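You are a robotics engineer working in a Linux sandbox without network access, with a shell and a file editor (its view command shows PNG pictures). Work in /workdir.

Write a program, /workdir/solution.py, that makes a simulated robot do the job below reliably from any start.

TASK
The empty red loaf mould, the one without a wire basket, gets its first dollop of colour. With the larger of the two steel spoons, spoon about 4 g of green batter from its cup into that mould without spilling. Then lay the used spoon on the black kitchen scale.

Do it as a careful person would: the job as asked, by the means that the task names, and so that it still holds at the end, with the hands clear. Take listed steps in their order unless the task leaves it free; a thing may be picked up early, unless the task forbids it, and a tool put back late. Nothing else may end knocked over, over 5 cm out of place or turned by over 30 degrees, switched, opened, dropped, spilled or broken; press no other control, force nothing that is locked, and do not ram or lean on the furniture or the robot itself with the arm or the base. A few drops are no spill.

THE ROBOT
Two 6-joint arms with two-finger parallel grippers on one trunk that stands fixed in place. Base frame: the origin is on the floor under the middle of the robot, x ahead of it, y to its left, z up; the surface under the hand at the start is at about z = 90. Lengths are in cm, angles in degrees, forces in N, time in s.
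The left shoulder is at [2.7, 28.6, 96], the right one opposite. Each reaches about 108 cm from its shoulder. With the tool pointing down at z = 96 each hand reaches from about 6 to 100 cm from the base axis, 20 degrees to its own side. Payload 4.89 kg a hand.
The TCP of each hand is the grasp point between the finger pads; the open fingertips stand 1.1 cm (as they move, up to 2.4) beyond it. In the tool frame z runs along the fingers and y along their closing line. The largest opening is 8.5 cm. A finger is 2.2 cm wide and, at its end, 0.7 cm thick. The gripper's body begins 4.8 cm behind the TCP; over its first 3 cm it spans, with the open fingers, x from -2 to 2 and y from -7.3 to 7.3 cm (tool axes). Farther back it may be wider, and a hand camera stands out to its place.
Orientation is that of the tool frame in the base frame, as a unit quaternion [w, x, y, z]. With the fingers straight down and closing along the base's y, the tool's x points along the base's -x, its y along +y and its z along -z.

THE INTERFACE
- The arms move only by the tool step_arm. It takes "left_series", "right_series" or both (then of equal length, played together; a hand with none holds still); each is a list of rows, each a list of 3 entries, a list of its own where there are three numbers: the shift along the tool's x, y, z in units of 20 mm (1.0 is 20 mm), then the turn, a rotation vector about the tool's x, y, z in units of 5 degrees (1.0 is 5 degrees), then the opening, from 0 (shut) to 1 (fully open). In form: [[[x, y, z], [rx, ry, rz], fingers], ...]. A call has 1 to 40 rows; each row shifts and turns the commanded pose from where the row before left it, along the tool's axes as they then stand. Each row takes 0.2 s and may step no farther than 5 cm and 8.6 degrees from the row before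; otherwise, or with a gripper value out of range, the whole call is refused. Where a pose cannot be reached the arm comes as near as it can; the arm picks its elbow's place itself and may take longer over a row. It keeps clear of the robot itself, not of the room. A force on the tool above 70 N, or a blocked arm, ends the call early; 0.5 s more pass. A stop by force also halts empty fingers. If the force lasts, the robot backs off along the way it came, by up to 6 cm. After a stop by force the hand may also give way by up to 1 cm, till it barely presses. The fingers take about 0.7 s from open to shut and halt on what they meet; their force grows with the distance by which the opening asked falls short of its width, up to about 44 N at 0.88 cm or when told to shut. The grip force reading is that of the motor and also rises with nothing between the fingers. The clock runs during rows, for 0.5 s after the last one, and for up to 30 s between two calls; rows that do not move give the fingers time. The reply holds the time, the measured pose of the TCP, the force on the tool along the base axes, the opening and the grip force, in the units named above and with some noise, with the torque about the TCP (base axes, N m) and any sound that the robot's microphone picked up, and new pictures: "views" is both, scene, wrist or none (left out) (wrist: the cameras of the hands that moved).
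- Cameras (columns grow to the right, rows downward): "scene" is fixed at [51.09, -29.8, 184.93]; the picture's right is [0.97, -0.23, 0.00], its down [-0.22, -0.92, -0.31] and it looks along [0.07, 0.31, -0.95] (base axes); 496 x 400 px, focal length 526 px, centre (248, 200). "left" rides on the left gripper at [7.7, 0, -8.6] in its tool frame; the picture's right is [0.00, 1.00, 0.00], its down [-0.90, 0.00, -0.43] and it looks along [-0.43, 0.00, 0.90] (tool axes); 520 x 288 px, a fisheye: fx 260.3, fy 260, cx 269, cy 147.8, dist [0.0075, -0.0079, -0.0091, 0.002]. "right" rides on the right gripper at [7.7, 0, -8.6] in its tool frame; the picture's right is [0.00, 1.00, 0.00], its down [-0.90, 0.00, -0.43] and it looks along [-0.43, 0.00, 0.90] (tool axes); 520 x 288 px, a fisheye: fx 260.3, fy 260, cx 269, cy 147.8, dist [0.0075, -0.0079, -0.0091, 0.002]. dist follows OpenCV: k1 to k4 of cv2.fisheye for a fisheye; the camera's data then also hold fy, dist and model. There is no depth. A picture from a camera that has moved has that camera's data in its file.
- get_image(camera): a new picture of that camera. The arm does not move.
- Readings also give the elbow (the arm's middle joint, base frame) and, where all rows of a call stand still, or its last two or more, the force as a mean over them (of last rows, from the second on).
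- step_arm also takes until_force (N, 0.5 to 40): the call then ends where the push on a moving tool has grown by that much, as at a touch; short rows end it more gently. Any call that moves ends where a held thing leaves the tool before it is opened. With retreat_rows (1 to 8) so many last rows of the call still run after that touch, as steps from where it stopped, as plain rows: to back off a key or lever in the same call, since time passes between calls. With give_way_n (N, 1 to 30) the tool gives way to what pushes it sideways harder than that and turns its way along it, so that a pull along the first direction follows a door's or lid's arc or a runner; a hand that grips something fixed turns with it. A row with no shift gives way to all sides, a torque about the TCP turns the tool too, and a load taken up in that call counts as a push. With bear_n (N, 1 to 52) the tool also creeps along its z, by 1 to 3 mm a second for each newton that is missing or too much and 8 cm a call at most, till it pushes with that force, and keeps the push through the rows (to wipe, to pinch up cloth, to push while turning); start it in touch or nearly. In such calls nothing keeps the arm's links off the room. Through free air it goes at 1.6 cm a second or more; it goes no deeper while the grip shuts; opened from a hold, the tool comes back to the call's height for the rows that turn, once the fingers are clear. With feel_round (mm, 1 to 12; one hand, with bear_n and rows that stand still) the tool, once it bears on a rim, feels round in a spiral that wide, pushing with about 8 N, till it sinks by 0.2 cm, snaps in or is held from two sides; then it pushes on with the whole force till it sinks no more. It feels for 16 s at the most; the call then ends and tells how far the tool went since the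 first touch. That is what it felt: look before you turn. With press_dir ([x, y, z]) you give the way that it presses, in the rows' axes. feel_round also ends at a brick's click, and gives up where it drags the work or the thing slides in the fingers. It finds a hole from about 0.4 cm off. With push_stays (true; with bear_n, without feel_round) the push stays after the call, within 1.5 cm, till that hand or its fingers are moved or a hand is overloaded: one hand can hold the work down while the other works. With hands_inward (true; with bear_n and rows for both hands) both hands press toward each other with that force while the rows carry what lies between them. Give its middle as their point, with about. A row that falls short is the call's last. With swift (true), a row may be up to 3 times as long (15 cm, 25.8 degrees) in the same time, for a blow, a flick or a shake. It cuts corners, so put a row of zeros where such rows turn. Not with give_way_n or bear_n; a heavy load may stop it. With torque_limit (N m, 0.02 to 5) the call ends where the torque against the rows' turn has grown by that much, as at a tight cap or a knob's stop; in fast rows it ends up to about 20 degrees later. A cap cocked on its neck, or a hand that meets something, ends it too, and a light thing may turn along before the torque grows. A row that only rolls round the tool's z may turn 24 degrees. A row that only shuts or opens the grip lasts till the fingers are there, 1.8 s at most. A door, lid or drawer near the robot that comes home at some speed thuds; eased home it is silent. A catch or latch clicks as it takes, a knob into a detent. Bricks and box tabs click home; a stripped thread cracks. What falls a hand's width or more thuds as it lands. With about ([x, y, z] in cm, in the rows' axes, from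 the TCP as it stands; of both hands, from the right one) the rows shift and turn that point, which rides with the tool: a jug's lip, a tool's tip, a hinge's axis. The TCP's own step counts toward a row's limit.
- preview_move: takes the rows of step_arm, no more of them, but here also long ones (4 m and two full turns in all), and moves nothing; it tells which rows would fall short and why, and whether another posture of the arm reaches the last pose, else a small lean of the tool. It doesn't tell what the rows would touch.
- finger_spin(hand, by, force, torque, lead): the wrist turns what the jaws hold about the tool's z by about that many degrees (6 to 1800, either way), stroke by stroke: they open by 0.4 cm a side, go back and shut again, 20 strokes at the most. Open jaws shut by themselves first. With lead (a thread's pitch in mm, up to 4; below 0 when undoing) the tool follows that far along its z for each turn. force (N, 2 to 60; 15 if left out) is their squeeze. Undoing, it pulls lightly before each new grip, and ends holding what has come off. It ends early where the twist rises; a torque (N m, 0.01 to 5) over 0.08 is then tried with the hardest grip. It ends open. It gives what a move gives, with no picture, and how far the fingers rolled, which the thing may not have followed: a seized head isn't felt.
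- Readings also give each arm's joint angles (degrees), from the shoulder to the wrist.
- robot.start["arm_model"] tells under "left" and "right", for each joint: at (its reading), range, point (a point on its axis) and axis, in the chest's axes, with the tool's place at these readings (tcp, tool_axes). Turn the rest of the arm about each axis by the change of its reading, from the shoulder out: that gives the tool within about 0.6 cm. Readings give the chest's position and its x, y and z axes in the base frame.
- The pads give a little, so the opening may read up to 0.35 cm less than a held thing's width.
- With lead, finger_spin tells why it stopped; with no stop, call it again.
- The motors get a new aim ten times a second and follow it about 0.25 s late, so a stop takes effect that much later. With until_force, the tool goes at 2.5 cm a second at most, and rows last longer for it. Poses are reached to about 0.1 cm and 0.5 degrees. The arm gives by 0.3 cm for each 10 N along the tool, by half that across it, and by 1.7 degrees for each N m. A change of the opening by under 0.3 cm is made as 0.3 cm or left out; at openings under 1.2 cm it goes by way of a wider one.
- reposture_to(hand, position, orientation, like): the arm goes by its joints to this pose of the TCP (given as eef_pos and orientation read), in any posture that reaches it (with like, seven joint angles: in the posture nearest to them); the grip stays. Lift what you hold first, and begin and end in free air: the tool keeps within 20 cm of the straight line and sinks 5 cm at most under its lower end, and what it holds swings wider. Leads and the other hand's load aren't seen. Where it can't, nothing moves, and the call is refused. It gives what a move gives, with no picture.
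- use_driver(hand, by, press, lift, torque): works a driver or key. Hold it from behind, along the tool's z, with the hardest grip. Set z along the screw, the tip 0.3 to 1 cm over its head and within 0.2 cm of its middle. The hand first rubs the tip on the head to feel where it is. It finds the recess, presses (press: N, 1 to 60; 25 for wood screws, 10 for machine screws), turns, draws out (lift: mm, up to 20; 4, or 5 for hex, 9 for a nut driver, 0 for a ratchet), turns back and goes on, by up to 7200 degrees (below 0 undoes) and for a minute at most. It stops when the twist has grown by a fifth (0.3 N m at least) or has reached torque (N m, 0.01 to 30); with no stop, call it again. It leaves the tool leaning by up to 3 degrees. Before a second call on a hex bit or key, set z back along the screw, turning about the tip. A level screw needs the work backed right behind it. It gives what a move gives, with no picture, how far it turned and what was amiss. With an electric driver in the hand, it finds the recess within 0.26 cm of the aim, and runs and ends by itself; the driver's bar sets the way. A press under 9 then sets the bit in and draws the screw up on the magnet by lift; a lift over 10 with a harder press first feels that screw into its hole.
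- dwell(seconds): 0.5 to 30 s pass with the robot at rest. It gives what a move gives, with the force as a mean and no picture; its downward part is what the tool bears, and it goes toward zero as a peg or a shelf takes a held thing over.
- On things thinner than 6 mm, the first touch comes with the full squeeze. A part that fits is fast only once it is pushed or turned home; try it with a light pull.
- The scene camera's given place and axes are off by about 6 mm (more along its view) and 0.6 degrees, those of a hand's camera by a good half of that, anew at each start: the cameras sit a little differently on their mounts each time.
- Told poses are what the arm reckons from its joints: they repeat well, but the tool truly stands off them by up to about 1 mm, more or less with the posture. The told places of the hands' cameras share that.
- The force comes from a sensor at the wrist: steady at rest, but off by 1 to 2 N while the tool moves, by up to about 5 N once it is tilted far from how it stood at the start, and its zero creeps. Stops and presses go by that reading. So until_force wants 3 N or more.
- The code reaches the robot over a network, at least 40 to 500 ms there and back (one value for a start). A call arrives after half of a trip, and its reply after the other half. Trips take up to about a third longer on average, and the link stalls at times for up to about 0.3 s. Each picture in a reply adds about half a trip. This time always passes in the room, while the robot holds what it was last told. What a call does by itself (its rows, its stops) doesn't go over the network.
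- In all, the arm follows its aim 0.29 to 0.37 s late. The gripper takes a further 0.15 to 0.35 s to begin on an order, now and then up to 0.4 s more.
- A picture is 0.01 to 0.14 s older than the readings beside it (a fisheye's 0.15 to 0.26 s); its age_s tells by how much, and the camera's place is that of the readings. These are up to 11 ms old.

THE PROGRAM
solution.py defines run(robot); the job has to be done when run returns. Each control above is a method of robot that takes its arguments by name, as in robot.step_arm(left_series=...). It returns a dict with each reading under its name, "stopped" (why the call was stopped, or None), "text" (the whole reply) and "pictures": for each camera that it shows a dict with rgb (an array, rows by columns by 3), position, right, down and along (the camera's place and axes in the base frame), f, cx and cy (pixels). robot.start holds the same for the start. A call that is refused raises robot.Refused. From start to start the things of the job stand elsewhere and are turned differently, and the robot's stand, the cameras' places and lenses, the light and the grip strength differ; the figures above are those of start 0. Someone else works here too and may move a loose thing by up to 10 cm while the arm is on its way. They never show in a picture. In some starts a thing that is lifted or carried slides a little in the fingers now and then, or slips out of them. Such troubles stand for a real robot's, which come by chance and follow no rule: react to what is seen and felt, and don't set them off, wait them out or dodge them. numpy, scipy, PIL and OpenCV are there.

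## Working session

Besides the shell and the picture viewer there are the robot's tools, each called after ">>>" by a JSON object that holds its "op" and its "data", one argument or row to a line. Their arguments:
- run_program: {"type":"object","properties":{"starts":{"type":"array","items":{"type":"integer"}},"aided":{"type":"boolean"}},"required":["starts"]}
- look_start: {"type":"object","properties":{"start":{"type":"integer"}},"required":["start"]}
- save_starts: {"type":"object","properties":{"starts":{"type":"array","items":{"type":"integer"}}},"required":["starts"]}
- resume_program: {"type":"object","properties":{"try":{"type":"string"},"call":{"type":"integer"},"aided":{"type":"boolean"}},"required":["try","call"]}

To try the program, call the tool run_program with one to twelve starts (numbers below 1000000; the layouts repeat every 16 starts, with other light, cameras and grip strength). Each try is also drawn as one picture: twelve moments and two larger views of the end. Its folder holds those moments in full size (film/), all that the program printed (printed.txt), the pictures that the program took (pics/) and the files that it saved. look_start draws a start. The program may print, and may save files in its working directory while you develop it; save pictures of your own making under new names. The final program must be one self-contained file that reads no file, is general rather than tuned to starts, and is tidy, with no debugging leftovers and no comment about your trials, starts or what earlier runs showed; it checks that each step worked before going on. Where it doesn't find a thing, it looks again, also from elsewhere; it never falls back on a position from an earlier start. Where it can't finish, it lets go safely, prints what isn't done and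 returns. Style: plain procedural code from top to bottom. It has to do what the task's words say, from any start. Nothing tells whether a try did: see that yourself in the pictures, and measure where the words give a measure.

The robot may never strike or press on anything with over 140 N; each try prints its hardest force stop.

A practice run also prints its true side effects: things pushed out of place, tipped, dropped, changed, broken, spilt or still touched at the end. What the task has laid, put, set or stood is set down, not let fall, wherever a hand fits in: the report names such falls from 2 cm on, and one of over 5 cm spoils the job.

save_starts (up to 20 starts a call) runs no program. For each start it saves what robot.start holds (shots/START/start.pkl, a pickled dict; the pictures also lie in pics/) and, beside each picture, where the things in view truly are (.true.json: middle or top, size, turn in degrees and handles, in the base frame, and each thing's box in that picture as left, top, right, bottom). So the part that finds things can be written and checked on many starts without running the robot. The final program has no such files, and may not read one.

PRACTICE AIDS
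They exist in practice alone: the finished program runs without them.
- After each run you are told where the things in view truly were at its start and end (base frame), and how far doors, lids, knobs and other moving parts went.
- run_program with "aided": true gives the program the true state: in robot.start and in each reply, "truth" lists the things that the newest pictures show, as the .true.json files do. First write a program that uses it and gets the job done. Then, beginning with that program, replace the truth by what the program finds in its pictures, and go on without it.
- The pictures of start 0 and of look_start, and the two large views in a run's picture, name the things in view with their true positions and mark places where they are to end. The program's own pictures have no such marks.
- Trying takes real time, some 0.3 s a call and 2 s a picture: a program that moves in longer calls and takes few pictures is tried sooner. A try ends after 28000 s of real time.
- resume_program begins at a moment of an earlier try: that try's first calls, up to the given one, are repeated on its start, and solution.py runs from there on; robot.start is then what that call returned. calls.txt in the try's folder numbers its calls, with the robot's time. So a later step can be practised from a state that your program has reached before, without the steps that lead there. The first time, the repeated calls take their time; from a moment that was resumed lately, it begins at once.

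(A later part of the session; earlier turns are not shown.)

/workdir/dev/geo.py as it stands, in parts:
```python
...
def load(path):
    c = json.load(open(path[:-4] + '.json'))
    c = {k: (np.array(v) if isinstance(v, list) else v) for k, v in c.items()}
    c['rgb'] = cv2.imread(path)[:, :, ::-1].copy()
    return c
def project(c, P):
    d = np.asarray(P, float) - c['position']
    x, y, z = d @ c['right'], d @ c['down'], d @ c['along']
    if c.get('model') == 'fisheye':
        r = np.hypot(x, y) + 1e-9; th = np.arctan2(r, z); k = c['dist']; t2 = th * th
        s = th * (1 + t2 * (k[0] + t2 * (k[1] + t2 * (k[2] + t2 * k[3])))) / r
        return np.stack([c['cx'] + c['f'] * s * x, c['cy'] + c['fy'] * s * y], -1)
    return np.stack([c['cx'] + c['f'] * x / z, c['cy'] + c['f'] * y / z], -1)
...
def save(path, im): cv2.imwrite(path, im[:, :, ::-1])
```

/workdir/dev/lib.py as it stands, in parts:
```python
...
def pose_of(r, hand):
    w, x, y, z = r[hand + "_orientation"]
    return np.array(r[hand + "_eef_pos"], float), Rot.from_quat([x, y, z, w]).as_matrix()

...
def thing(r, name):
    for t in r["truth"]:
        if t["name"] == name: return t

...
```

View /workdir/v/a.png

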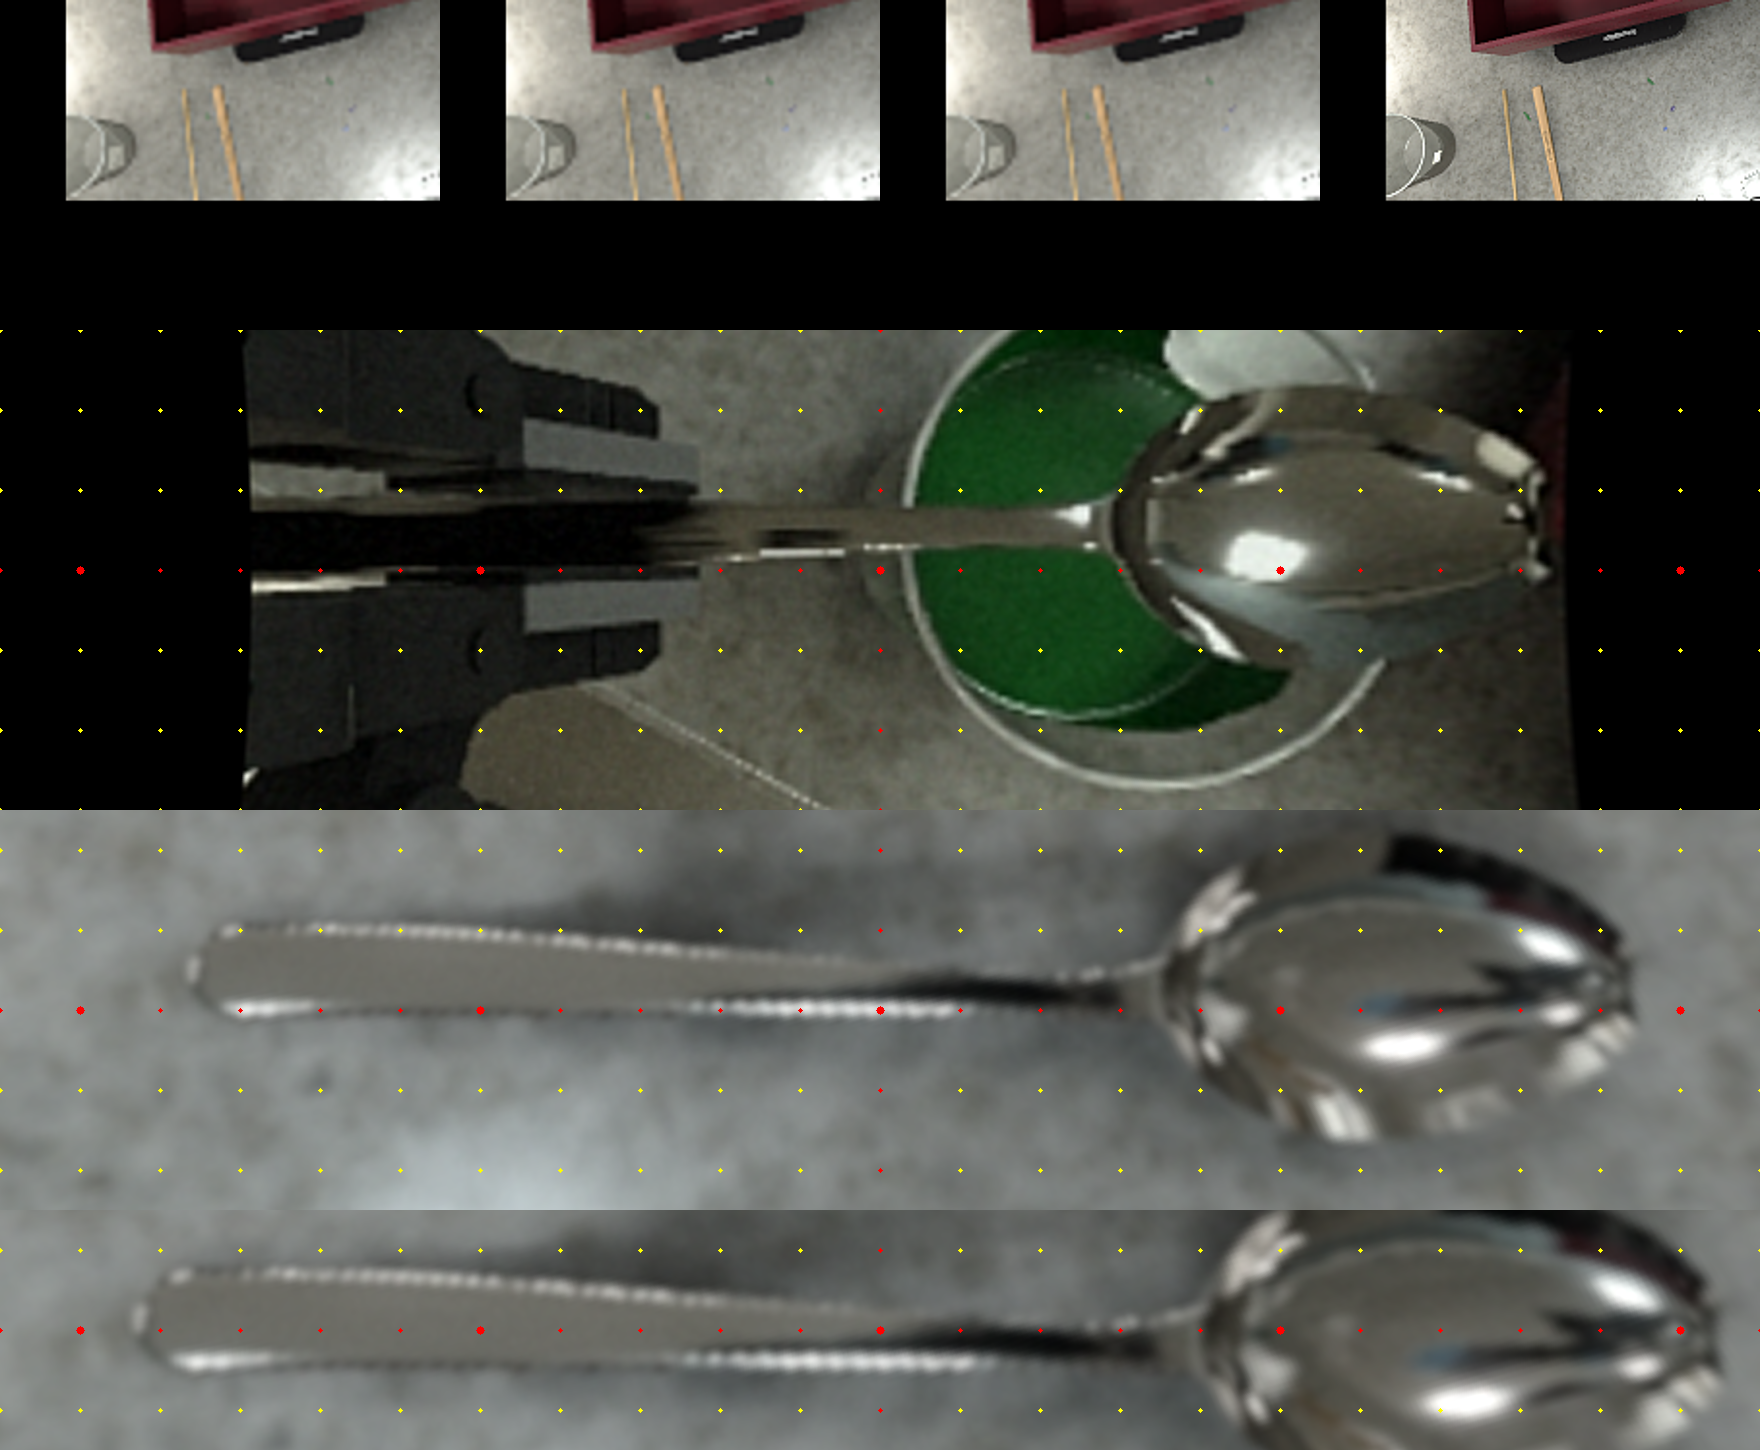

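```bash
cd /workdir; python3 - <<'EOF'
import sys; sys.path.insert(0,'dev')
from geo import *
exec(open('dev/lib.py').read())
np.set_printoptions(precision=2, suppress=True, linewidth=200)
tiles=[]
for s in list(range(14))+[25,26]:
    d=pickle.load(open(f'shots/{s}/start.pkl','rb'))
    p,R=pose_of(d,'left'); c=d['pictures']['left']
    print(s, R.T@(c['position']-p), R.T@c['along'], R.T@c['right'], c['f'],c['fy'],c['cx'],c['cy'],c['rgb'].shape, d['pictures']['scene']['f'], d['pictures']['scene']['rgb'].shape)
    im=cv2.resize(c['rgb'],None,fx=3,fy=3,interpolation=cv2.INTER_CUBIC)
    im=(255*(im/255.)**0.6).astype(np.uint8)
    for y in (-4.26,4.26,-4.96,4.96):
        for x,z in ((1.1,1.1),(-1.1,1.1),(1.1,-2.65)):
            uv=project(c,p+R@np.array([x,y,z]))
            cv2.circle(im,(int(uv[0]*3+1),int(uv[1]*3+1)),3,(255,0,0),-1)
    tiles.append(np.hstack([im[510:810,390:630],im[510:810,1020:1260]]))
save('v/a.png',np.vstack([np.hstack(tiles[i:i+4]) for i in range(0,16,4)]))
EOF
```

```text
0 [ 7.61  0.12 -8.58] [-0.43 -0.    0.9 ] [-0.  1. -0.] 260.3 260.0 269.0 147.8 (288, 520, 3) 526.2 (400, 496, 3)
1 [ 7.64  0.12 -8.57] [-0.43  0.    0.9 ] [ 0.  1. -0.] 260.3 260.0 269.0 147.8 (288, 520, 3) 326.3 (400, 496, 3)
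2 [ 7.65  0.14 -8.59] [-0.43 -0.    0.9 ] [0. 1. 0.] 260.3 260.0 269.0 147.8 (288, 520, 3) 419.0 (400, 496, 3)
3 [ 7.59  0.01 -8.58] [-0.43 -0.    0.9 ] [-0.  1.  0.] 260.3 260.0 269.0 147.8 (288, 520, 3) 444.1 (400, 496, 3)
4 [ 7.64  0.11 -8.62] [-0.43 -0.    0.9 ] [0. 1. 0.] 260.3 260.0 269.0 147.8 (288, 520, 3) 435.6 (400, 496, 3)
5 [ 7.6  -0.1  -8.58] [-0.43 -0.    0.9 ] [-0.  1.  0.] 260.3 260.0 269.0 147.8 (288, 520, 3) 388.1 (400, 496, 3)
6 [ 7.65  0.11 -8.58] [-0.43 -0.    0.9 ] [-0.  1. -0.] 260.3 260.0 269.0 147.8 (288, 520, 3) 420.8 (400, 496, 3)
7 [ 7.57 -0.08 -8.62] [-0.43 -0.    0.9 ] [0. 1. 0.] 260.3 260.0 269.0 147.8 (288, 520, 3) 408.5 (400, 496, 3)
8 [ 7.63  0.05 -8.34] [-0.43  0.    0.9 ] [0. 1. 0.] 260.3 260.0 269.0 147.8 (288, 520, 3) 345.7 (400, 496, 3)
9 [ 7.67  0.14 -8.56] [-0.43 -0.    0.9 ] [0. 1. 0.] 260.3 260.0 269.0 147.8 (288, 520, 3) 443.3 (400, 496, 3)
10 [ 7.81 -0.07 -8.58] [-0.43  0.    0.9 ] [-0.  1. -0.] 260.3 260.0 269.0 147.8 (288, 520, 3) 353.4 (400, 496, 3)
11 [ 7.57  0.03 -8.57] [-0.43  0.    0.9 ] [-0.  1. -0.] 260.3 260.0 269.0 147.8 (288, 520, 3) 534.9 (400, 496, 3)
12 [ 7.59 -0.04 -8.58] [-0.43 -0.    0.9 ] [0. 1. 0.] 260.3 260.0 269.0 147.8 (288, 520, 3) 330.8 (400, 496, 3)
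13 [ 7.6  -0.06 -8.59] [-0.43 -0.    0.9 ] [-0.  1. -0.] 260.3 260.0 269.0 147.8 (288, 520, 3) 379.0 (400, 496, 3)
25 [ 7.56 -0.05 -8.53] [-0.43  0.    0.9 ] [-0.  1. -0.] 260.3 260.0 269.0 147.8 (288, 520, 3) 414.8 (400, 496, 3)
26 [ 7.81 -0.01 -8.59] [-0.43 -0.    0.9 ] [-0.  1.  0.] 260.3 260.0 269.0 147.8 (288, 520, 3) 403.6 (400, 496, 3)
```

View /workdir/v/a.png

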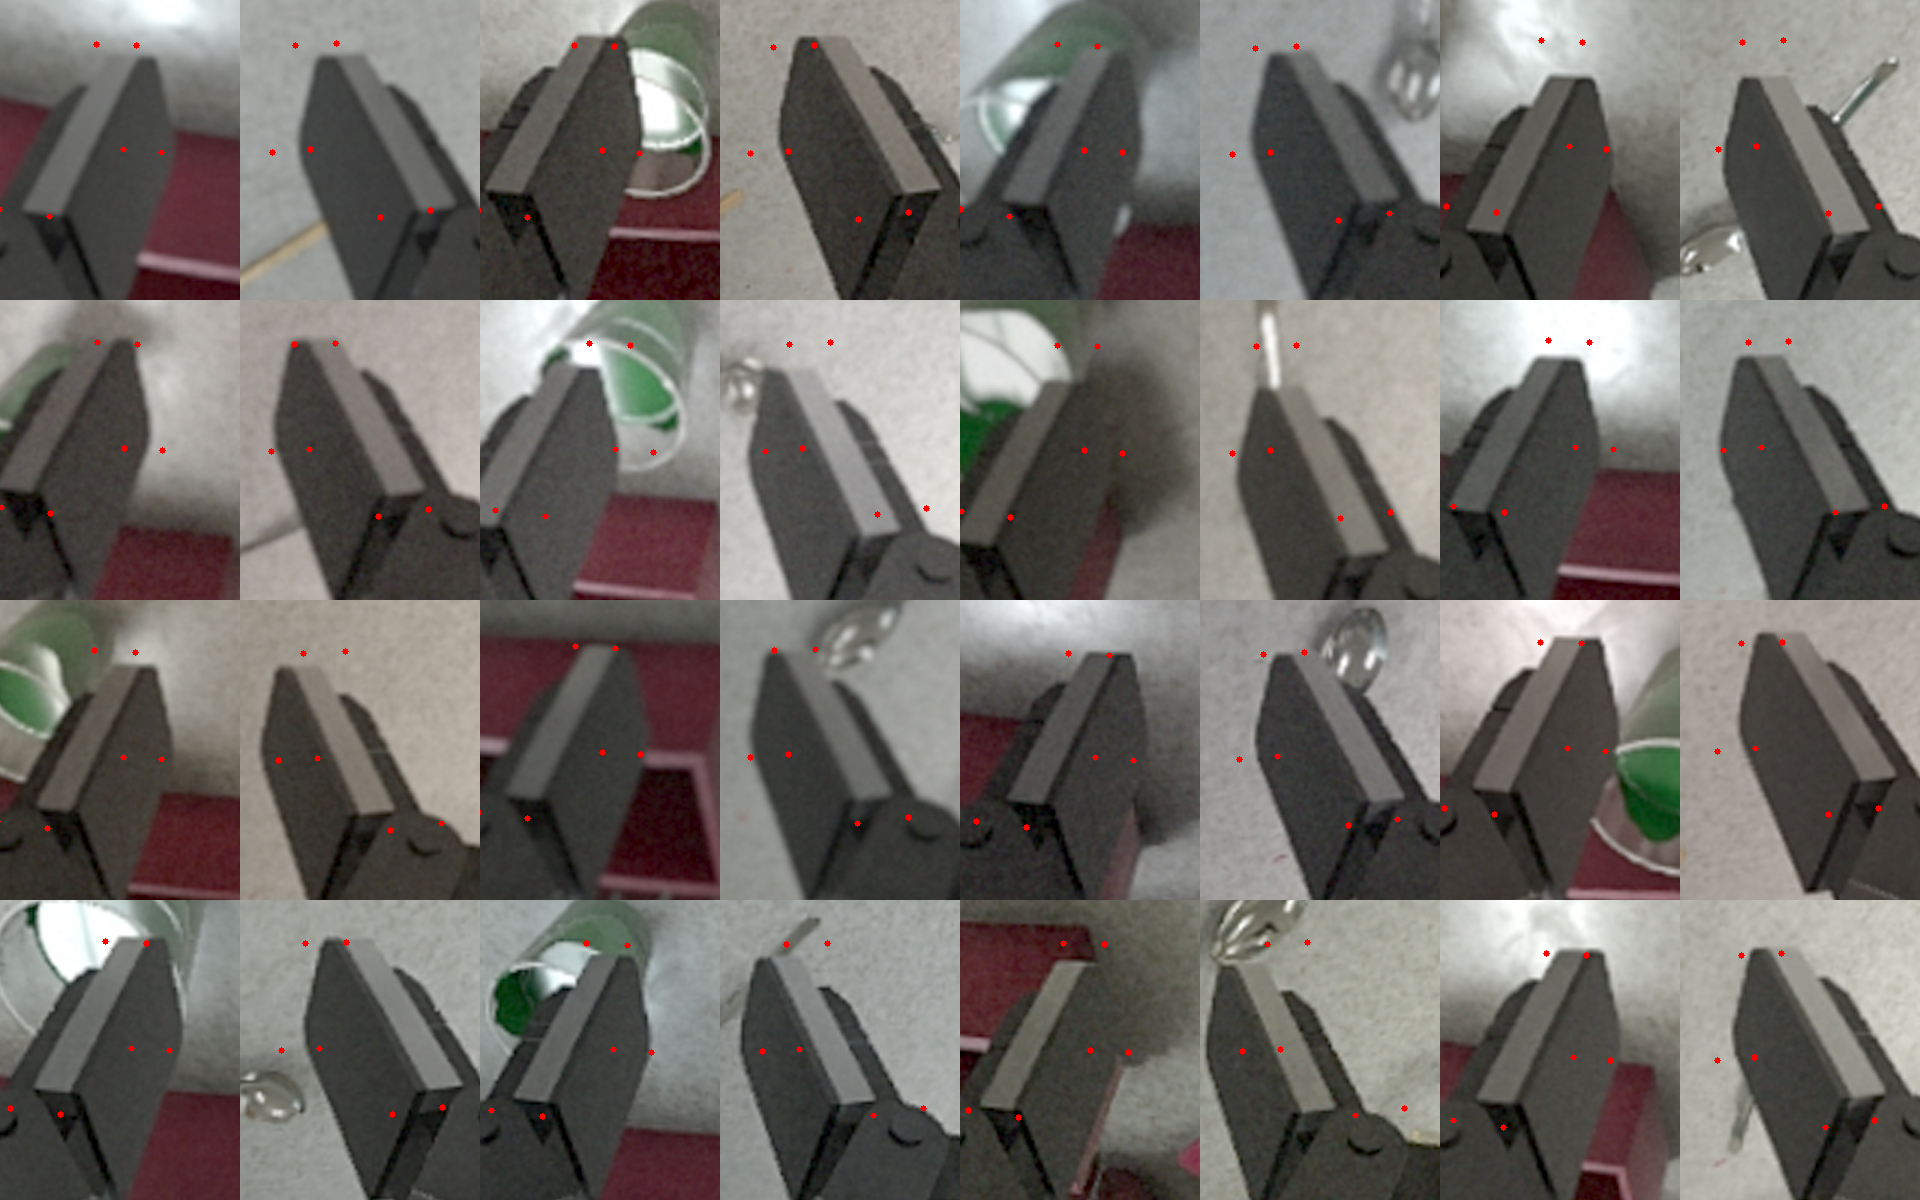

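```bash
cd /workdir; cat > dev/see.py <<'EOF'
import cv2
import numpy as np
from scipy import fft
from scipy.spatial.transform import Rotation

COUNTER = 90.0
UP = np.array([0.0, 0.0, 1.0])


def heading(yaw):
    return np.array([np.cos(np.radians(yaw)), np.sin(np.radians(yaw)), 0.0])


def turned(yaw, pitch=0.0, roll=0.0):
    """Rotation matrices; positive pitch dips the x axis. The angles may be arrays."""
    angles = np.stack(np.broadcast_arrays(yaw, pitch, roll), -1)
    return Rotation.from_euler("ZYX", angles, degrees=True).as_matrix()


def outline(corners, spacing):
    """Points and tangents, evenly spaced along a polyline."""
    corners = np.asarray(corners, float)
    steps = np.diff(corners, axis=0)
    ends = np.r_[0, np.cumsum(np.linalg.norm(steps, axis=1))]
    at = np.arange(spacing / 2, ends[-1], spacing)
    piece = np.searchsorted(ends, at) - 1
    tangents = steps[piece] / np.diff(ends)[piece, None]
    return np.stack([corners[piece] + tangents * (at - ends[piece])[:, None], tangents])


def both_sides(corners, spacing):
    half = outline(corners, spacing)
    return np.concatenate([half, half * [1, -1, 1]], axis=1)


def patch(length, width, z, x=0.0):
    xs, ys = np.meshgrid(np.linspace(-0.5, 0.5, 13) * length + x, np.linspace(-0.5, 0.5, 5) * width)
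    return np.column_stack([xs.ravel(), ys.ravel(), np.full(xs.size, z)])


def box_edges(length, width, z, corner):
    a, b = length / 2, width / 2
    sides = both_sides([[corner - a, b, z], [a - corner, b, z]], 0.6)
    ends = [outline([[x, corner - b, z], [x, b - corner, z]], 0.4) for x in (-a, a)]
    return [sides, np.concatenate(ends, axis=1)]


def greenness(rgb):
    r, g, b = np.moveaxis(rgb, -1, 0)
    return np.clip(((g - np.maximum(r, b)) / (g + 12) - 0.12) / 0.15, 0, 1)


def redness(rgb):
    r, g, b = np.moveaxis(rgb, -1, 0)
    return np.clip(((r - g) / (r + 6) - 0.15) / 0.15, 0, 1) * (b > 0.8 * g - 3)


def darkness(rgb):
    return np.clip((0.75 - rgb.max(-1) / 128) / 0.25, 0, 1) * (1 - redness(rgb))


def greyness(rgb):
    return np.clip((0.33 - np.ptp(rgb, axis=-1) / (rgb.max(-1) + 20)) / 0.13, 0, 1)


ANGLES = np.linspace(0, np.pi, 25)
RIM = 1.6
BOWL_EDGE = np.column_stack([6.47 + 2.95 * np.cos(ANGLES), 1.9 * np.sin(ANGLES) * (1 - 0.14 * np.cos(ANGLES)), np.full(25, RIM)])[:-2]
HANDLE_EDGE = np.array([[-9.4, 0.0, 0.3], [-9.3, 0.35, 0.3], [-8.9, 0.56, 0.25], [-6.5, 0.57, 0.2], [-5, 0.52, 0.4], [-3, 0.44, 0.75], [0, 0.3, 1.35], [2, 0.24, 1.7], [3, 0.27, 1.65]])

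SPOON = dict(name="spoon", z=1.2, yaws=np.arange(0, 360, 3), colour=greyness, inside=patch(17, 0.4, 1.2), least=0.2,
             edges=[both_sides(BOWL_EDGE, 0.25), both_sides(HANDLE_EDGE, 0.3)])
CUP = dict(name="cup", z=10.0, yaws=[0], colour=greenness, inside=patch(5, 5, 7.5), least=0.2,
           edges=[both_sides(np.column_stack([4.32 * np.cos(ANGLES), 4.32 * np.sin(ANGLES), np.full(25, 10.0)]), 0.3)])
MOULD = dict(name="mould", z=9.5, yaws=np.arange(0, 180, 2), colour=redness, inside=patch(28, 8, 9.5), least=0.2,
             edges=box_edges(30.8, 10.4, 9.5, 0.2))
SCALE = dict(name="scale", z=1.8, yaws=np.arange(0, 180, 2), colour=darkness, inside=patch(19, 14, 1.8), least=0.2,
             edges=box_edges(22, 17, 1.6, 2.0))


def project(view, points):
    x, y, z = np.moveaxis((points - view["position"]) @ view["axes"], -1, 0)
    if "dist" in view:
        r = np.hypot(x, y) + 1e-9
        angle = np.arctan2(r, z)
        gain = angle * np.polyval([*view["dist"][::-1], 1], angle ** 2) / r
    else:
        gain = 1 / np.maximum(z, 1e-3)
    return view["cx"] + view["f"] * gain * x, view["cy"] + view.get("fy", view["f"]) * gain * y


def sample(image, u, v):
    flat = [np.asarray(c, np.float32).reshape(-1, np.shape(c)[-1]) for c in (u, v)]
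    return cv2.remap(image, *flat, cv2.INTER_LINEAR).reshape(np.shape(u) + image.shape[2:])


def edge_field(rgb, valid, blur):
    """Per pixel (cos, sin) of twice the edge's direction, fading to 0 where the contrast is only the counter's grain."""
    smooth = cv2.GaussianBlur(np.sqrt(rgb + 4), (0, 0), blur)
    gx, gy = cv2.Sobel(smooth, cv2.CV_32F, 1, 0), cv2.Sobel(smooth, cv2.CV_32F, 0, 1)
    xx, yy, xy = (gx * gx).sum(-1), (gy * gy).sum(-1), (gx * gy).sum(-1)
    grain = 6 * np.median((xx + yy)[valid]) if valid.any() else 1.0
    return (np.dstack([yy - xx, -2 * xy]) * (valid / (xx + yy + grain + 1e-3))[..., None]).astype(np.float32)


def make_view(picture, mask_gripper=True):
    """A picture with its colours balanced on the grey counter and the hand's own fingers masked."""
    view = dict(picture, axes=np.column_stack([picture["right"], picture["down"], picture["along"]]))
    rgb = picture["rgb"].astype(np.float32)
    v, u = np.indices(rgb.shape[:2])
    valid = (np.minimum(u, u[:, ::-1]) > 1) & (np.minimum(v, v[::-1]) > 1)
    if "dist" in picture:
        valid &= np.hypot(u - picture["cx"], v - picture["cy"]) < 272
        if mask_gripper:
            valid &= np.abs(u - picture["cx"]) > np.interp(v, [163, 164, 205, 225, 288], [-1, 70, 95, 145, 205])
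    grey = rgb[valid & (rgb.min(-1) > 0.65 * rgb.max(-1)) & (rgb.min(-1) > 45) & (rgb.max(-1) < 240)]
    if len(grey) > 500:
        rgb = rgb * np.float32(128 / np.median(grey, axis=0))
    view.update(rgb=rgb, valid=valid.astype(np.float32), field=edge_field(rgb, valid, 0.8))
    return view


def edge_score(view, edges, places, axes):
    """How well the picture's edges run along `edges` put at each of the poses, and the share of them in sight."""
    points = places[:, None] + edges[0] @ axes.transpose(0, 2, 1)
    u, v = project(view, points)
    u2, v2 = project(view, points + 0.1 * edges[1] @ axes.transpose(0, 2, 1))
    angle = 2 * np.arctan2(v2 - v, u2 - u)
    field, seen = sample(view["field"], u, v), sample(view["valid"], u, v).mean(-1)
    return (field[..., 0] * np.cos(angle) + field[..., 1] * np.sin(angle)).mean(-1) / np.maximum(seen, 0.4), seen


def climb(score, start, spread, rounds=7, count=250):
    """The best-scoring parameters near `start`, by ever narrower random search."""
    random = np.random.default_rng(0)
    best, spread = np.array(start, float), np.array(spread, float)
    for _ in range(rounds):
        tries = np.vstack([best, best + spread * random.normal(size=(count, len(best)))])
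        scores = score(tries)
        order = np.argsort(-scores)
        best, spread = tries[order[0]], 0.35 * spread + 0.5 * tries[order[:count // 15]].std(0)
    return best, scores[order[0]]


def refine(view, thing, guess):
    """Fits a thing that stands on the counter; gives (x, y, yaw) and how well it matches."""
    colour = thing["colour"](view["rgb"]).astype(np.float32) * view["valid"]

    def score(tries):
        places, axes = np.column_stack([tries[:, :2], np.full(len(tries), COUNTER)]), turned(tries[:, 2])
        parts = [np.maximum(edge_score(view, part, places, axes)[0], 0.01) for part in thing["edges"]]
        u, v = project(view, places[:, None] + thing["inside"] @ axes.transpose(0, 2, 1))
        share = sample(colour, u, v).mean(-1) / np.maximum(sample(view["valid"], u, v).mean(-1), 0.4)
        return np.prod(parts, axis=0) ** (1 / len(parts)) * share

    return climb(score, guess, [0.35, 0.35, 1.5 * (len(thing["yaws"]) > 1)])


def find(view, thing, centre, reach, count=3, cell=0.25):
    """The best matches of a thing within `reach` (x, y) of `centre`, best first, as (pose, score)."""
    size = max(np.abs(part[0, :, :2]).max() for part in thing["edges"]) + 2
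    xs, ys = (c + np.arange(-r - size, r + size, cell) for c, r in zip(centre, reach))
    grid = np.dstack([*np.meshgrid(xs, ys), np.full((len(ys), len(xs)), COUNTER + thing["z"])])
    u, v = project(view, grid)
    top, valid = sample(view["rgb"], u, v), cv2.erode(sample(view["valid"], u, v), np.ones((5, 5))) > 0.99
    shape = [fft.next_fast_len(n) for n in valid.shape]
    field = edge_field(top, valid, 0.9)
    edges = fft.fft2(field[..., 0] + 1j * field[..., 1], shape)
    colour = fft.fft2(np.where(valid, thing["colour"](top), 0.5).astype(np.float32), shape)

    def correlate(spectrum, points, weights):
        stencil = np.zeros(shape, np.complex64)
        np.add.at(stencil, tuple(np.round(points[:, 1::-1].T / cell).astype(int)), weights / len(points))
        return fft.ifft2(spectrum * np.conj(fft.fft2(stencil))).real[:len(ys), :len(xs)]

    best, best_yaw = np.zeros(valid.shape), np.zeros(valid.shape)
    for yaw in thing["yaws"]:
        axes = turned(yaw)
        parts = [np.maximum(correlate(edges, p, (t[:, 0] + 1j * t[:, 1]) ** 2), 0.01) for p, t in (part @ axes.T for part in thing["edges"])]
        score = np.prod(parts, axis=0) ** (1 / len(parts)) * correlate(colour, thing["inside"] @ axes.T, 1.0)
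        best, best_yaw = np.maximum(best, score), np.where(score > best, yaw, best_yaw)
    best[(np.abs(grid[..., :2] - centre[:2]) > reach).any(-1)] = 0
    found = []
    for _ in range(count):
        peak = np.unravel_index(best.argmax(), best.shape)
        found.append(refine(view, thing, [*grid[peak][:2], best_yaw[peak]]))
        best[np.linalg.norm(grid - grid[peak], axis=-1) < 2] = 0
    return sorted(found, key=lambda match: -match[1])
EOF
cat > dev/t_scene.py <<'EOF'
import sys, pickle, json, time
exec(open('dev/see.py').read())
np.set_printoptions(precision=1, suppress=True, linewidth=200)
names={'spoon':'spoon','cup':'cup of green batter','mould':'empty loaf mould','scale':'kitchen scale'}
for s in range(int(sys.argv[1]),int(sys.argv[2])):
    d=pickle.load(open(f'shots/{s}/start.pkl','rb'))
    T={t['name']:t for t in json.load(open(f'shots/{s}/pics/000_scene.true.json'))['things']}
    v=make_view(d['pictures']['scene']); out=f'{s:2d} '; t0=time.time()
    for th in (SPOON,CUP,MOULD,SCALE):
        t=T[names[th['name']]]
        f=find(v,th,np.array([75,15]),(32,62),count=4)
        e=[np.hypot(*(p[:2]-t['centre'][:2])) for p,_ in f]
        k=next((i for i in range(len(f)) if e[i]<3.5),None)
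        other=next((sc for (p,sc),ee in zip(f,e) if ee>3.5),0)
        if k is None: out+=f"| {th['name']} MISS best {f[0][1]:.2f} {f[0][0]}"; continue
        per={'spoon':360,'cup':1,'mould':180,'scale':180}[th['name']]
        dy=(f[k][0][2]-t['yaw']-(90 if th is SCALE else 0)+per/2)%per-per/2
        out+=f"| {th['name']} #{k} {f[k][1]:.2f}/{other:.2f} e{e[k]:.1f} y{dy:4.0f} "
    print(out,f'{time.time()-t0:.1f}s',flush=True)
EOF
(OMP_NUM_THREADS=1 python3 dev/t_scene.py 0 28 > v/o1.txt &  OMP_NUM_THREADS=1 python3 dev/t_scene.py 28 56 > v/o2.txt; wait); cat v/o1.txt v/o2.txt
```

```text
 0 | spoon #0 0.59/0.44 e1.5 y   1 | cup #0 0.90/0.00 e1.4 y   0 | mould #0 0.88/0.00 e1.6 y   0 | scale #1 0.38/0.39 e1.6 y   1  6.8s
 1 | spoon #0 0.56/0.54 e0.6 y   0 | cup #0 0.75/0.00 e1.0 y   0 | mould #0 0.76/0.40 e0.9 y   0 | scale #0 0.32/0.20 e0.6 y   1  8.5s
 2 | spoon MISS best 0.47 [ 44.4  72.6 360.2]| cup #0 0.76/0.00 e1.5 y   0 | mould #0 0.73/0.00 e1.5 y   0 | scale #0 0.87/0.33 e1.5 y   1  8.3s
 3 | spoon #0 0.59/0.49 e1.1 y  -1 | cup #0 0.78/0.00 e0.6 y   0 | mould #0 0.71/0.36 e0.5 y  -0 | scale #0 0.74/0.32 e0.4 y   0  8.4s
 4 | spoon #0 0.76/0.51 e1.0 y   0 | cup #0 0.80/0.00 e1.0 y   0 | mould #0 0.78/0.38 e1.0 y   0 | scale #0 0.72/0.00 e1.0 y   0  9.4s
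 5 | spoon MISS best 0.60 [105.3  -1.7 278.4]| cup #0 0.90/0.00 e0.6 y   0 | mould #0 0.78/0.31 e1.0 y   1 | scale #0 0.74/0.34 e0.9 y   1  7.6s
 6 | spoon MISS best 0.52 [102.7  -5.6  99.7]| cup #0 0.75/0.00 e0.9 y   0 | mould #0 0.77/0.30 e0.7 y  -1 | scale #0 0.85/0.33 e0.4 y   0  6.2s
 7 | spoon #0 0.69/0.51 e1.5 y  -0 | cup #0 0.77/0.00 e0.4 y   0 | mould #0 0.70/0.34 e0.7 y   1 | scale #0 0.85/0.34 e0.1 y   1  6.1s
 8 | spoon MISS best 0.54 [ 65.4 -26.6 280.7]| cup #0 0.68/0.00 e0.4 y   0 | mould #0 0.72/0.29 e1.2 y   0 | scale #0 0.84/0.40 e0.9 y   1  4.4s
 9 | spoon MISS best 0.52 [ 58.7 -26.9 280.1]| cup #0 0.75/0.00 e0.6 y   0 | mould #0 0.72/0.30 e0.5 y   0 | scale #0 0.83/0.32 e0.8 y   1  4.3s
10 | spoon #0 0.60/0.58 e1.6 y   2 | cup #0 0.85/0.00 e1.5 y   0 | mould #0 0.81/0.34 e1.4 y   0 | scale #0 0.93/0.38 e1.9 y  -0  4.3s
11 | spoon #0 0.64/0.45 e0.7 y   0 | cup #0 0.88/0.00 e0.4 y   0 | mould #0 0.78/0.37 e0.5 y   0 | scale #0 0.83/0.37 e1.0 y   0  4.4s
12 | spoon MISS best 0.50 [103.   -2.7 290.8]| cup #0 0.76/0.00 e1.1 y   0 | mould #0 0.84/0.32 e1.1 y  -1 | scale #0 0.93/0.40 e0.8 y  -1  4.2s
13 | spoon MISS best 0.53 [ 47.7 -21.8  60.2]| cup #0 0.85/0.00 e0.5 y   0 | mould #0 0.64/0.23 e0.4 y   1 | scale #0 0.80/0.35 e1.0 y   1  4.2s
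14 | spoon #0 0.65/0.54 e0.5 y  -0 | cup #0 0.85/0.00 e0.5 y   0 | mould #0 0.76/0.36 e0.4 y  -1 | scale #0 0.68/0.35 e0.7 y  -1  4.2s
15 | spoon #3 0.45/0.53 e1.7 y  -5 | cup #0 0.73/0.00 e0.8 y   0 | mould #0 0.75/0.31 e1.9 y   0 | scale #0 0.79/0.33 e1.3 y  -0  6.0s
16 | spoon #0 0.63/0.49 e0.6 y   1 | cup #0 0.90/0.00 e0.9 y   0 | mould #0 0.74/0.21 e0.5 y   0 | scale #0 0.80/0.00 e0.8 y   0  5.6s
17 | spoon #0 0.57/0.54 e1.4 y   3 | cup #0 0.78/0.00 e1.5 y   0 | mould #0 0.76/0.35 e1.4 y   1 | scale #0 0.92/0.35 e1.6 y   0  4.5s
18 | spoon #1 0.49/0.49 e1.1 y  -6 | cup #0 0.76/0.00 e1.6 y   0 | mould #0 0.78/0.33 e1.4 y  -0 | scale #0 0.84/0.34 e2.1 y   1  4.4s
19 | spoon MISS best 0.52 [102.8   5.  281.1]| cup #0 0.80/0.00 e1.2 y   0 | mould #0 0.83/0.34 e1.3 y   1 | scale #0 0.65/0.00 e1.7 y  -2  4.1s
20 | spoon #0 0.64/0.50 e1.4 y  -0 | cup #0 0.83/0.00 e1.4 y   0 | mould #0 0.67/0.34 e1.2 y   0 | scale #0 0.87/0.32 e1.2 y   0  4.1s
21 | spoon MISS best 0.55 [ 99.6  -0.1 279. ]| cup #0 0.79/0.00 e1.5 y   0 | mould #0 0.72/0.29 e1.5 y   0 | scale #0 0.75/0.00 e1.5 y   1  4.0s
28 | spoon #3 0.43/0.48 e1.9 y  -5 | cup #0 0.81/0.00 e0.6 y   0 | mould #0 0.61/0.25 e0.6 y  -0 | scale #0 0.80/0.33 e0.9 y  -0  8.5s
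29 | spoon MISS best 0.53 [106.    2.5 282.2]| cup #0 0.84/0.00 e1.7 y   0 | mould #0 0.76/0.30 e1.9 y  -0 | scale #0 0.91/0.00 e2.1 y  -0  8.2s
30 | spoon #0 0.71/0.58 e1.1 y  -1 | cup #0 0.84/0.00 e0.3 y   0 | mould #0 0.71/0.37 e0.6 y  -1 | scale #0 0.86/0.00 e0.3 y  -0  8.7sTraceback (most recent call last):
  File "/workdir/dev/t_scene.py", line 10, in <module>
    t=T[names[th['name']]]
      ~^^^^^^^^^^^^^^^^^^^
KeyError: 'kitchen scale'
Traceback (most recent call last):
  File "/workdir/dev/t_scene.py", line 10, in <module>
    t=T[names[th['name']]]
      ~^^^^^^^^^^^^^^^^^^^
KeyError: 'kitchen scale'
```

```bash
cd /workdir; ls; ls dev runs; cat dev/lib.py
```

```text
dev
pics
runs
shots
solution.py
start0
v
dev:
crop.py
e1.py
e2.py
e3.py
e4.py
e5.py
e6.py
e7.py
geo.py
k1.py
lib.py
mont.py
see.py
t_scene.py

runs:
002_start0
003_start13
004_start3
005_start25
006_start25
007_start25
008_start25
import numpy as np, cv2, pickle
from scipy.spatial.transform import Rotation as Rot

CAM_AT = np.array([7.7, 0, -8.6])
UP = np.array([0., 0, 1])

def unit(v):
    v = np.asarray(v, float); return v / np.linalg.norm(v)

def pose_of(r, hand):
    w, x, y, z = r[hand + "_orientation"]
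    return np.array(r[hand + "_eef_pos"], float), Rot.from_quat([x, y, z, w]).as_matrix()

def heading(yaw):
    return np.array([np.cos(np.radians(yaw)), np.sin(np.radians(yaw)), 0.])

def tool_axes(yaw, lean):
    """Fingers lean by `lean` from straight down toward heading yaw; tool +x (camera) on that side."""
    d = heading(yaw); a = np.radians(lean)
    z = d * np.sin(a) - UP * np.cos(a)
    x = d * np.cos(a) + UP * np.sin(a)
    return np.column_stack([x, np.cross(z, x), z])

def rows_to(p, R, targets, grip, step=4.0, turn=7.5):
    rows = []
    for q, S in targets:
        q = np.asarray(q, float)
        rv = Rot.from_matrix(R.T @ S).as_rotvec()
        n = max(1, int(np.ceil(max(np.linalg.norm(q - p) / step, np.degrees(np.linalg.norm(rv)) / turn))))
        d = (q - p) / n
        for i in range(n):
            rows.append([list(map(float, R.T @ d / 2)), list(map(float, np.degrees(rv) / n / 5)), float(grip)])
            R = R @ Rot.from_rotvec(rv / n).as_matrix()
        p = q
    return rows

class S: pass
st = S()

def go(robot, hand, targets, grip, step=4.0, turn=7.5, hold=0, views=None, **kw):
    p, R = pose_of(st.r, hand)
    rows = rows_to(p, R, targets, grip, step, turn) + [[[0, 0, 0], [0, 0, 0], grip]] * hold
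    for i in range(0, len(rows), 40):
        a = {hand + "_series": rows[i:i + 40]}
        if views and i + 40 >= len(rows): a["views"] = views
        st.r = robot.step_arm(**a, **kw)
        if st.r["stopped"]:
            print("STOPPED", st.r["stopped"]); break
    p, R = pose_of(st.r, hand)
    q, Sx = targets[-1]
    if not getattr(st, "quiet", 0): print(hand, "at", p.round(2), "err", (p - q).round(2), np.degrees(Rot.from_matrix(R.T @ Sx).as_rotvec()).round(1), "F", st.r[hand + "_contact_force"], "open", st.r[hand + "_opening"], "J", st.r[hand + "_joint angles"], "t", st.r["t"])
    return st.r

def thing(r, name):
    for t in r["truth"]:
        if t["name"] == name: return t

LEAN = 35.0
GRIP_S = -3.0
BOWL_S, BOWL_Z = 6.45, 1.65
TIP = 2.4

def spoon_axes(yaw, pitch, roll=0):
    return Rot.from_euler("ZYX", [yaw, pitch, roll], degrees=True).as_matrix()

def grasp_in_spoon(lean=LEAN, s=GRIP_S, gap=0.2):
    R = tool_axes(0, lean)
    tip = np.array([s - BOWL_S, 0, gap + 1.1 * np.sin(np.radians(abs(lean))) - BOWL_Z])
    return tip - TIP * R[:, 2], R

def tool_for(bowl, yaw, pitch, roll=0, G=None):
    g, Rg = G if G is not None else grasp_in_spoon()
    A = spoon_axes(yaw, pitch, roll)
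    return np.asarray(bowl, float) + A @ g, A @ Rg

def cam_pose(cam, yaw, pitch_down, flip=False):
    a = heading(yaw) * np.cos(np.radians(pitch_down)) - UP * np.sin(np.radians(pitch_down))
    up = heading(yaw) * np.sin(np.radians(pitch_down)) + UP * np.cos(np.radians(pitch_down))
    if flip: up = -up
    z = 0.903 * a + 0.43 * up
    x = -0.43 * a + 0.903 * up
    z = unit(z); x = unit(x - z * (x @ z))
    R = np.column_stack([x, np.cross(z, x), z])
    return np.asarray(cam) - R @ CAM_AT, R

def glide(a, b, n):
    a, b = np.array(a, float), np.array(b, float)
    return [tool_for(v[:3], *v[3:]) for v in (a + (b - a) * (i + 1) / n for i in range(n))]

def pick_aided(robot):
    p, R = pose_of(st.r, "left")
    for k in range(4):
        sp = thing(st.r, "spoon")
        c, yaw = np.array(sp["centre"]), sp["yaw"]
        bowl = c + heading(yaw) * BOWL_S; bowl[2] = 90 + BOWL_Z
        q, Rg = tool_for(bowl, yaw, 0)
        if k == 0:
            go(robot, "left", [(np.array([q[0], q[1], 115]), tool_axes(-100, 0)), (q + [0, 0, 10], Rg)], 0.35, views="both")
        else:
            go(robot, "left", [(q + [0, 0, 2], Rg)], 0.35, views="wrist")
            if thing(st.r, "spoon")["centre"] == sp["centre"]: break
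    r = go(robot, "left", [(q - [0, 0, 0.6], Rg)], 0.35, step=0.3, until_force=4)
    p, R = pose_of(r, "left")
    print("touch", p - q)
    r = go(robot, "left", [(q, Rg)], 0.35)
    r = go(robot, "left", [(q, Rg)], 0.0, hold=4, views="wrist")
    print(r["left_gripper_force"], thing(r, "spoon"))
    r = go(robot, "left", [(q + [0, 0, 15], Rg)], 0.0, step=2, views="wrist")
    print(r["left_gripper_force"], thing(r, "spoon"))
    return bowl + [0, 0, 15], yaw

MOVING = [0, 1, 3, 4, 5, 6]
def arm_of(start, hand):
    m = start["arm_model"][hand]
    C = np.array(start["chest axes"]).T; c = np.array(start["chest position"])
    return dict(at=np.array(m["at"])[MOVING], range=np.array(m["range"])[MOVING], point=np.array(m["point"])[MOVING] @ C.T + c,
                axis=np.array([unit(a) for a in np.array(m["axis"])[MOVING] @ C.T]), tcp=C @ m["tcp"] + c, tool=C @ np.array(m["tool_axes"]).T)

def forward(arm, q):
    turns = Rot.from_rotvec(arm["axis"] * np.radians(q - arm["at"])[:, None]).as_matrix()
    R, t, pts, axs = np.eye(3), np.zeros(3), [], []
    for p, a, T in zip(arm["point"], arm["axis"], turns):
        pts.append(R @ p + t); axs.append(R @ a)
        t = t + R @ (p - T @ p); R = R @ T
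    return R @ arm["tcp"] + t, R @ arm["tool"], np.array(pts), np.array(axs)

def inverse(arm, q, p, R):
    q = np.array(q, float)
    for _ in range(25):
        tcp, T, pts, axs = forward(arm, q)
        e = np.r_[p - tcp, 20 * Rot.from_matrix(R @ T.T).as_rotvec()]
        if np.abs(e).max() < 0.03: return q
        J = np.vstack([np.cross(axs, tcp - pts).T, 20 * axs.T])
        dq = np.degrees(np.linalg.solve(J.T @ J + 0.2 * np.eye(6), J.T @ e))
        q = q + dq * min(1, 20 / np.abs(dq).max())
    return None
```

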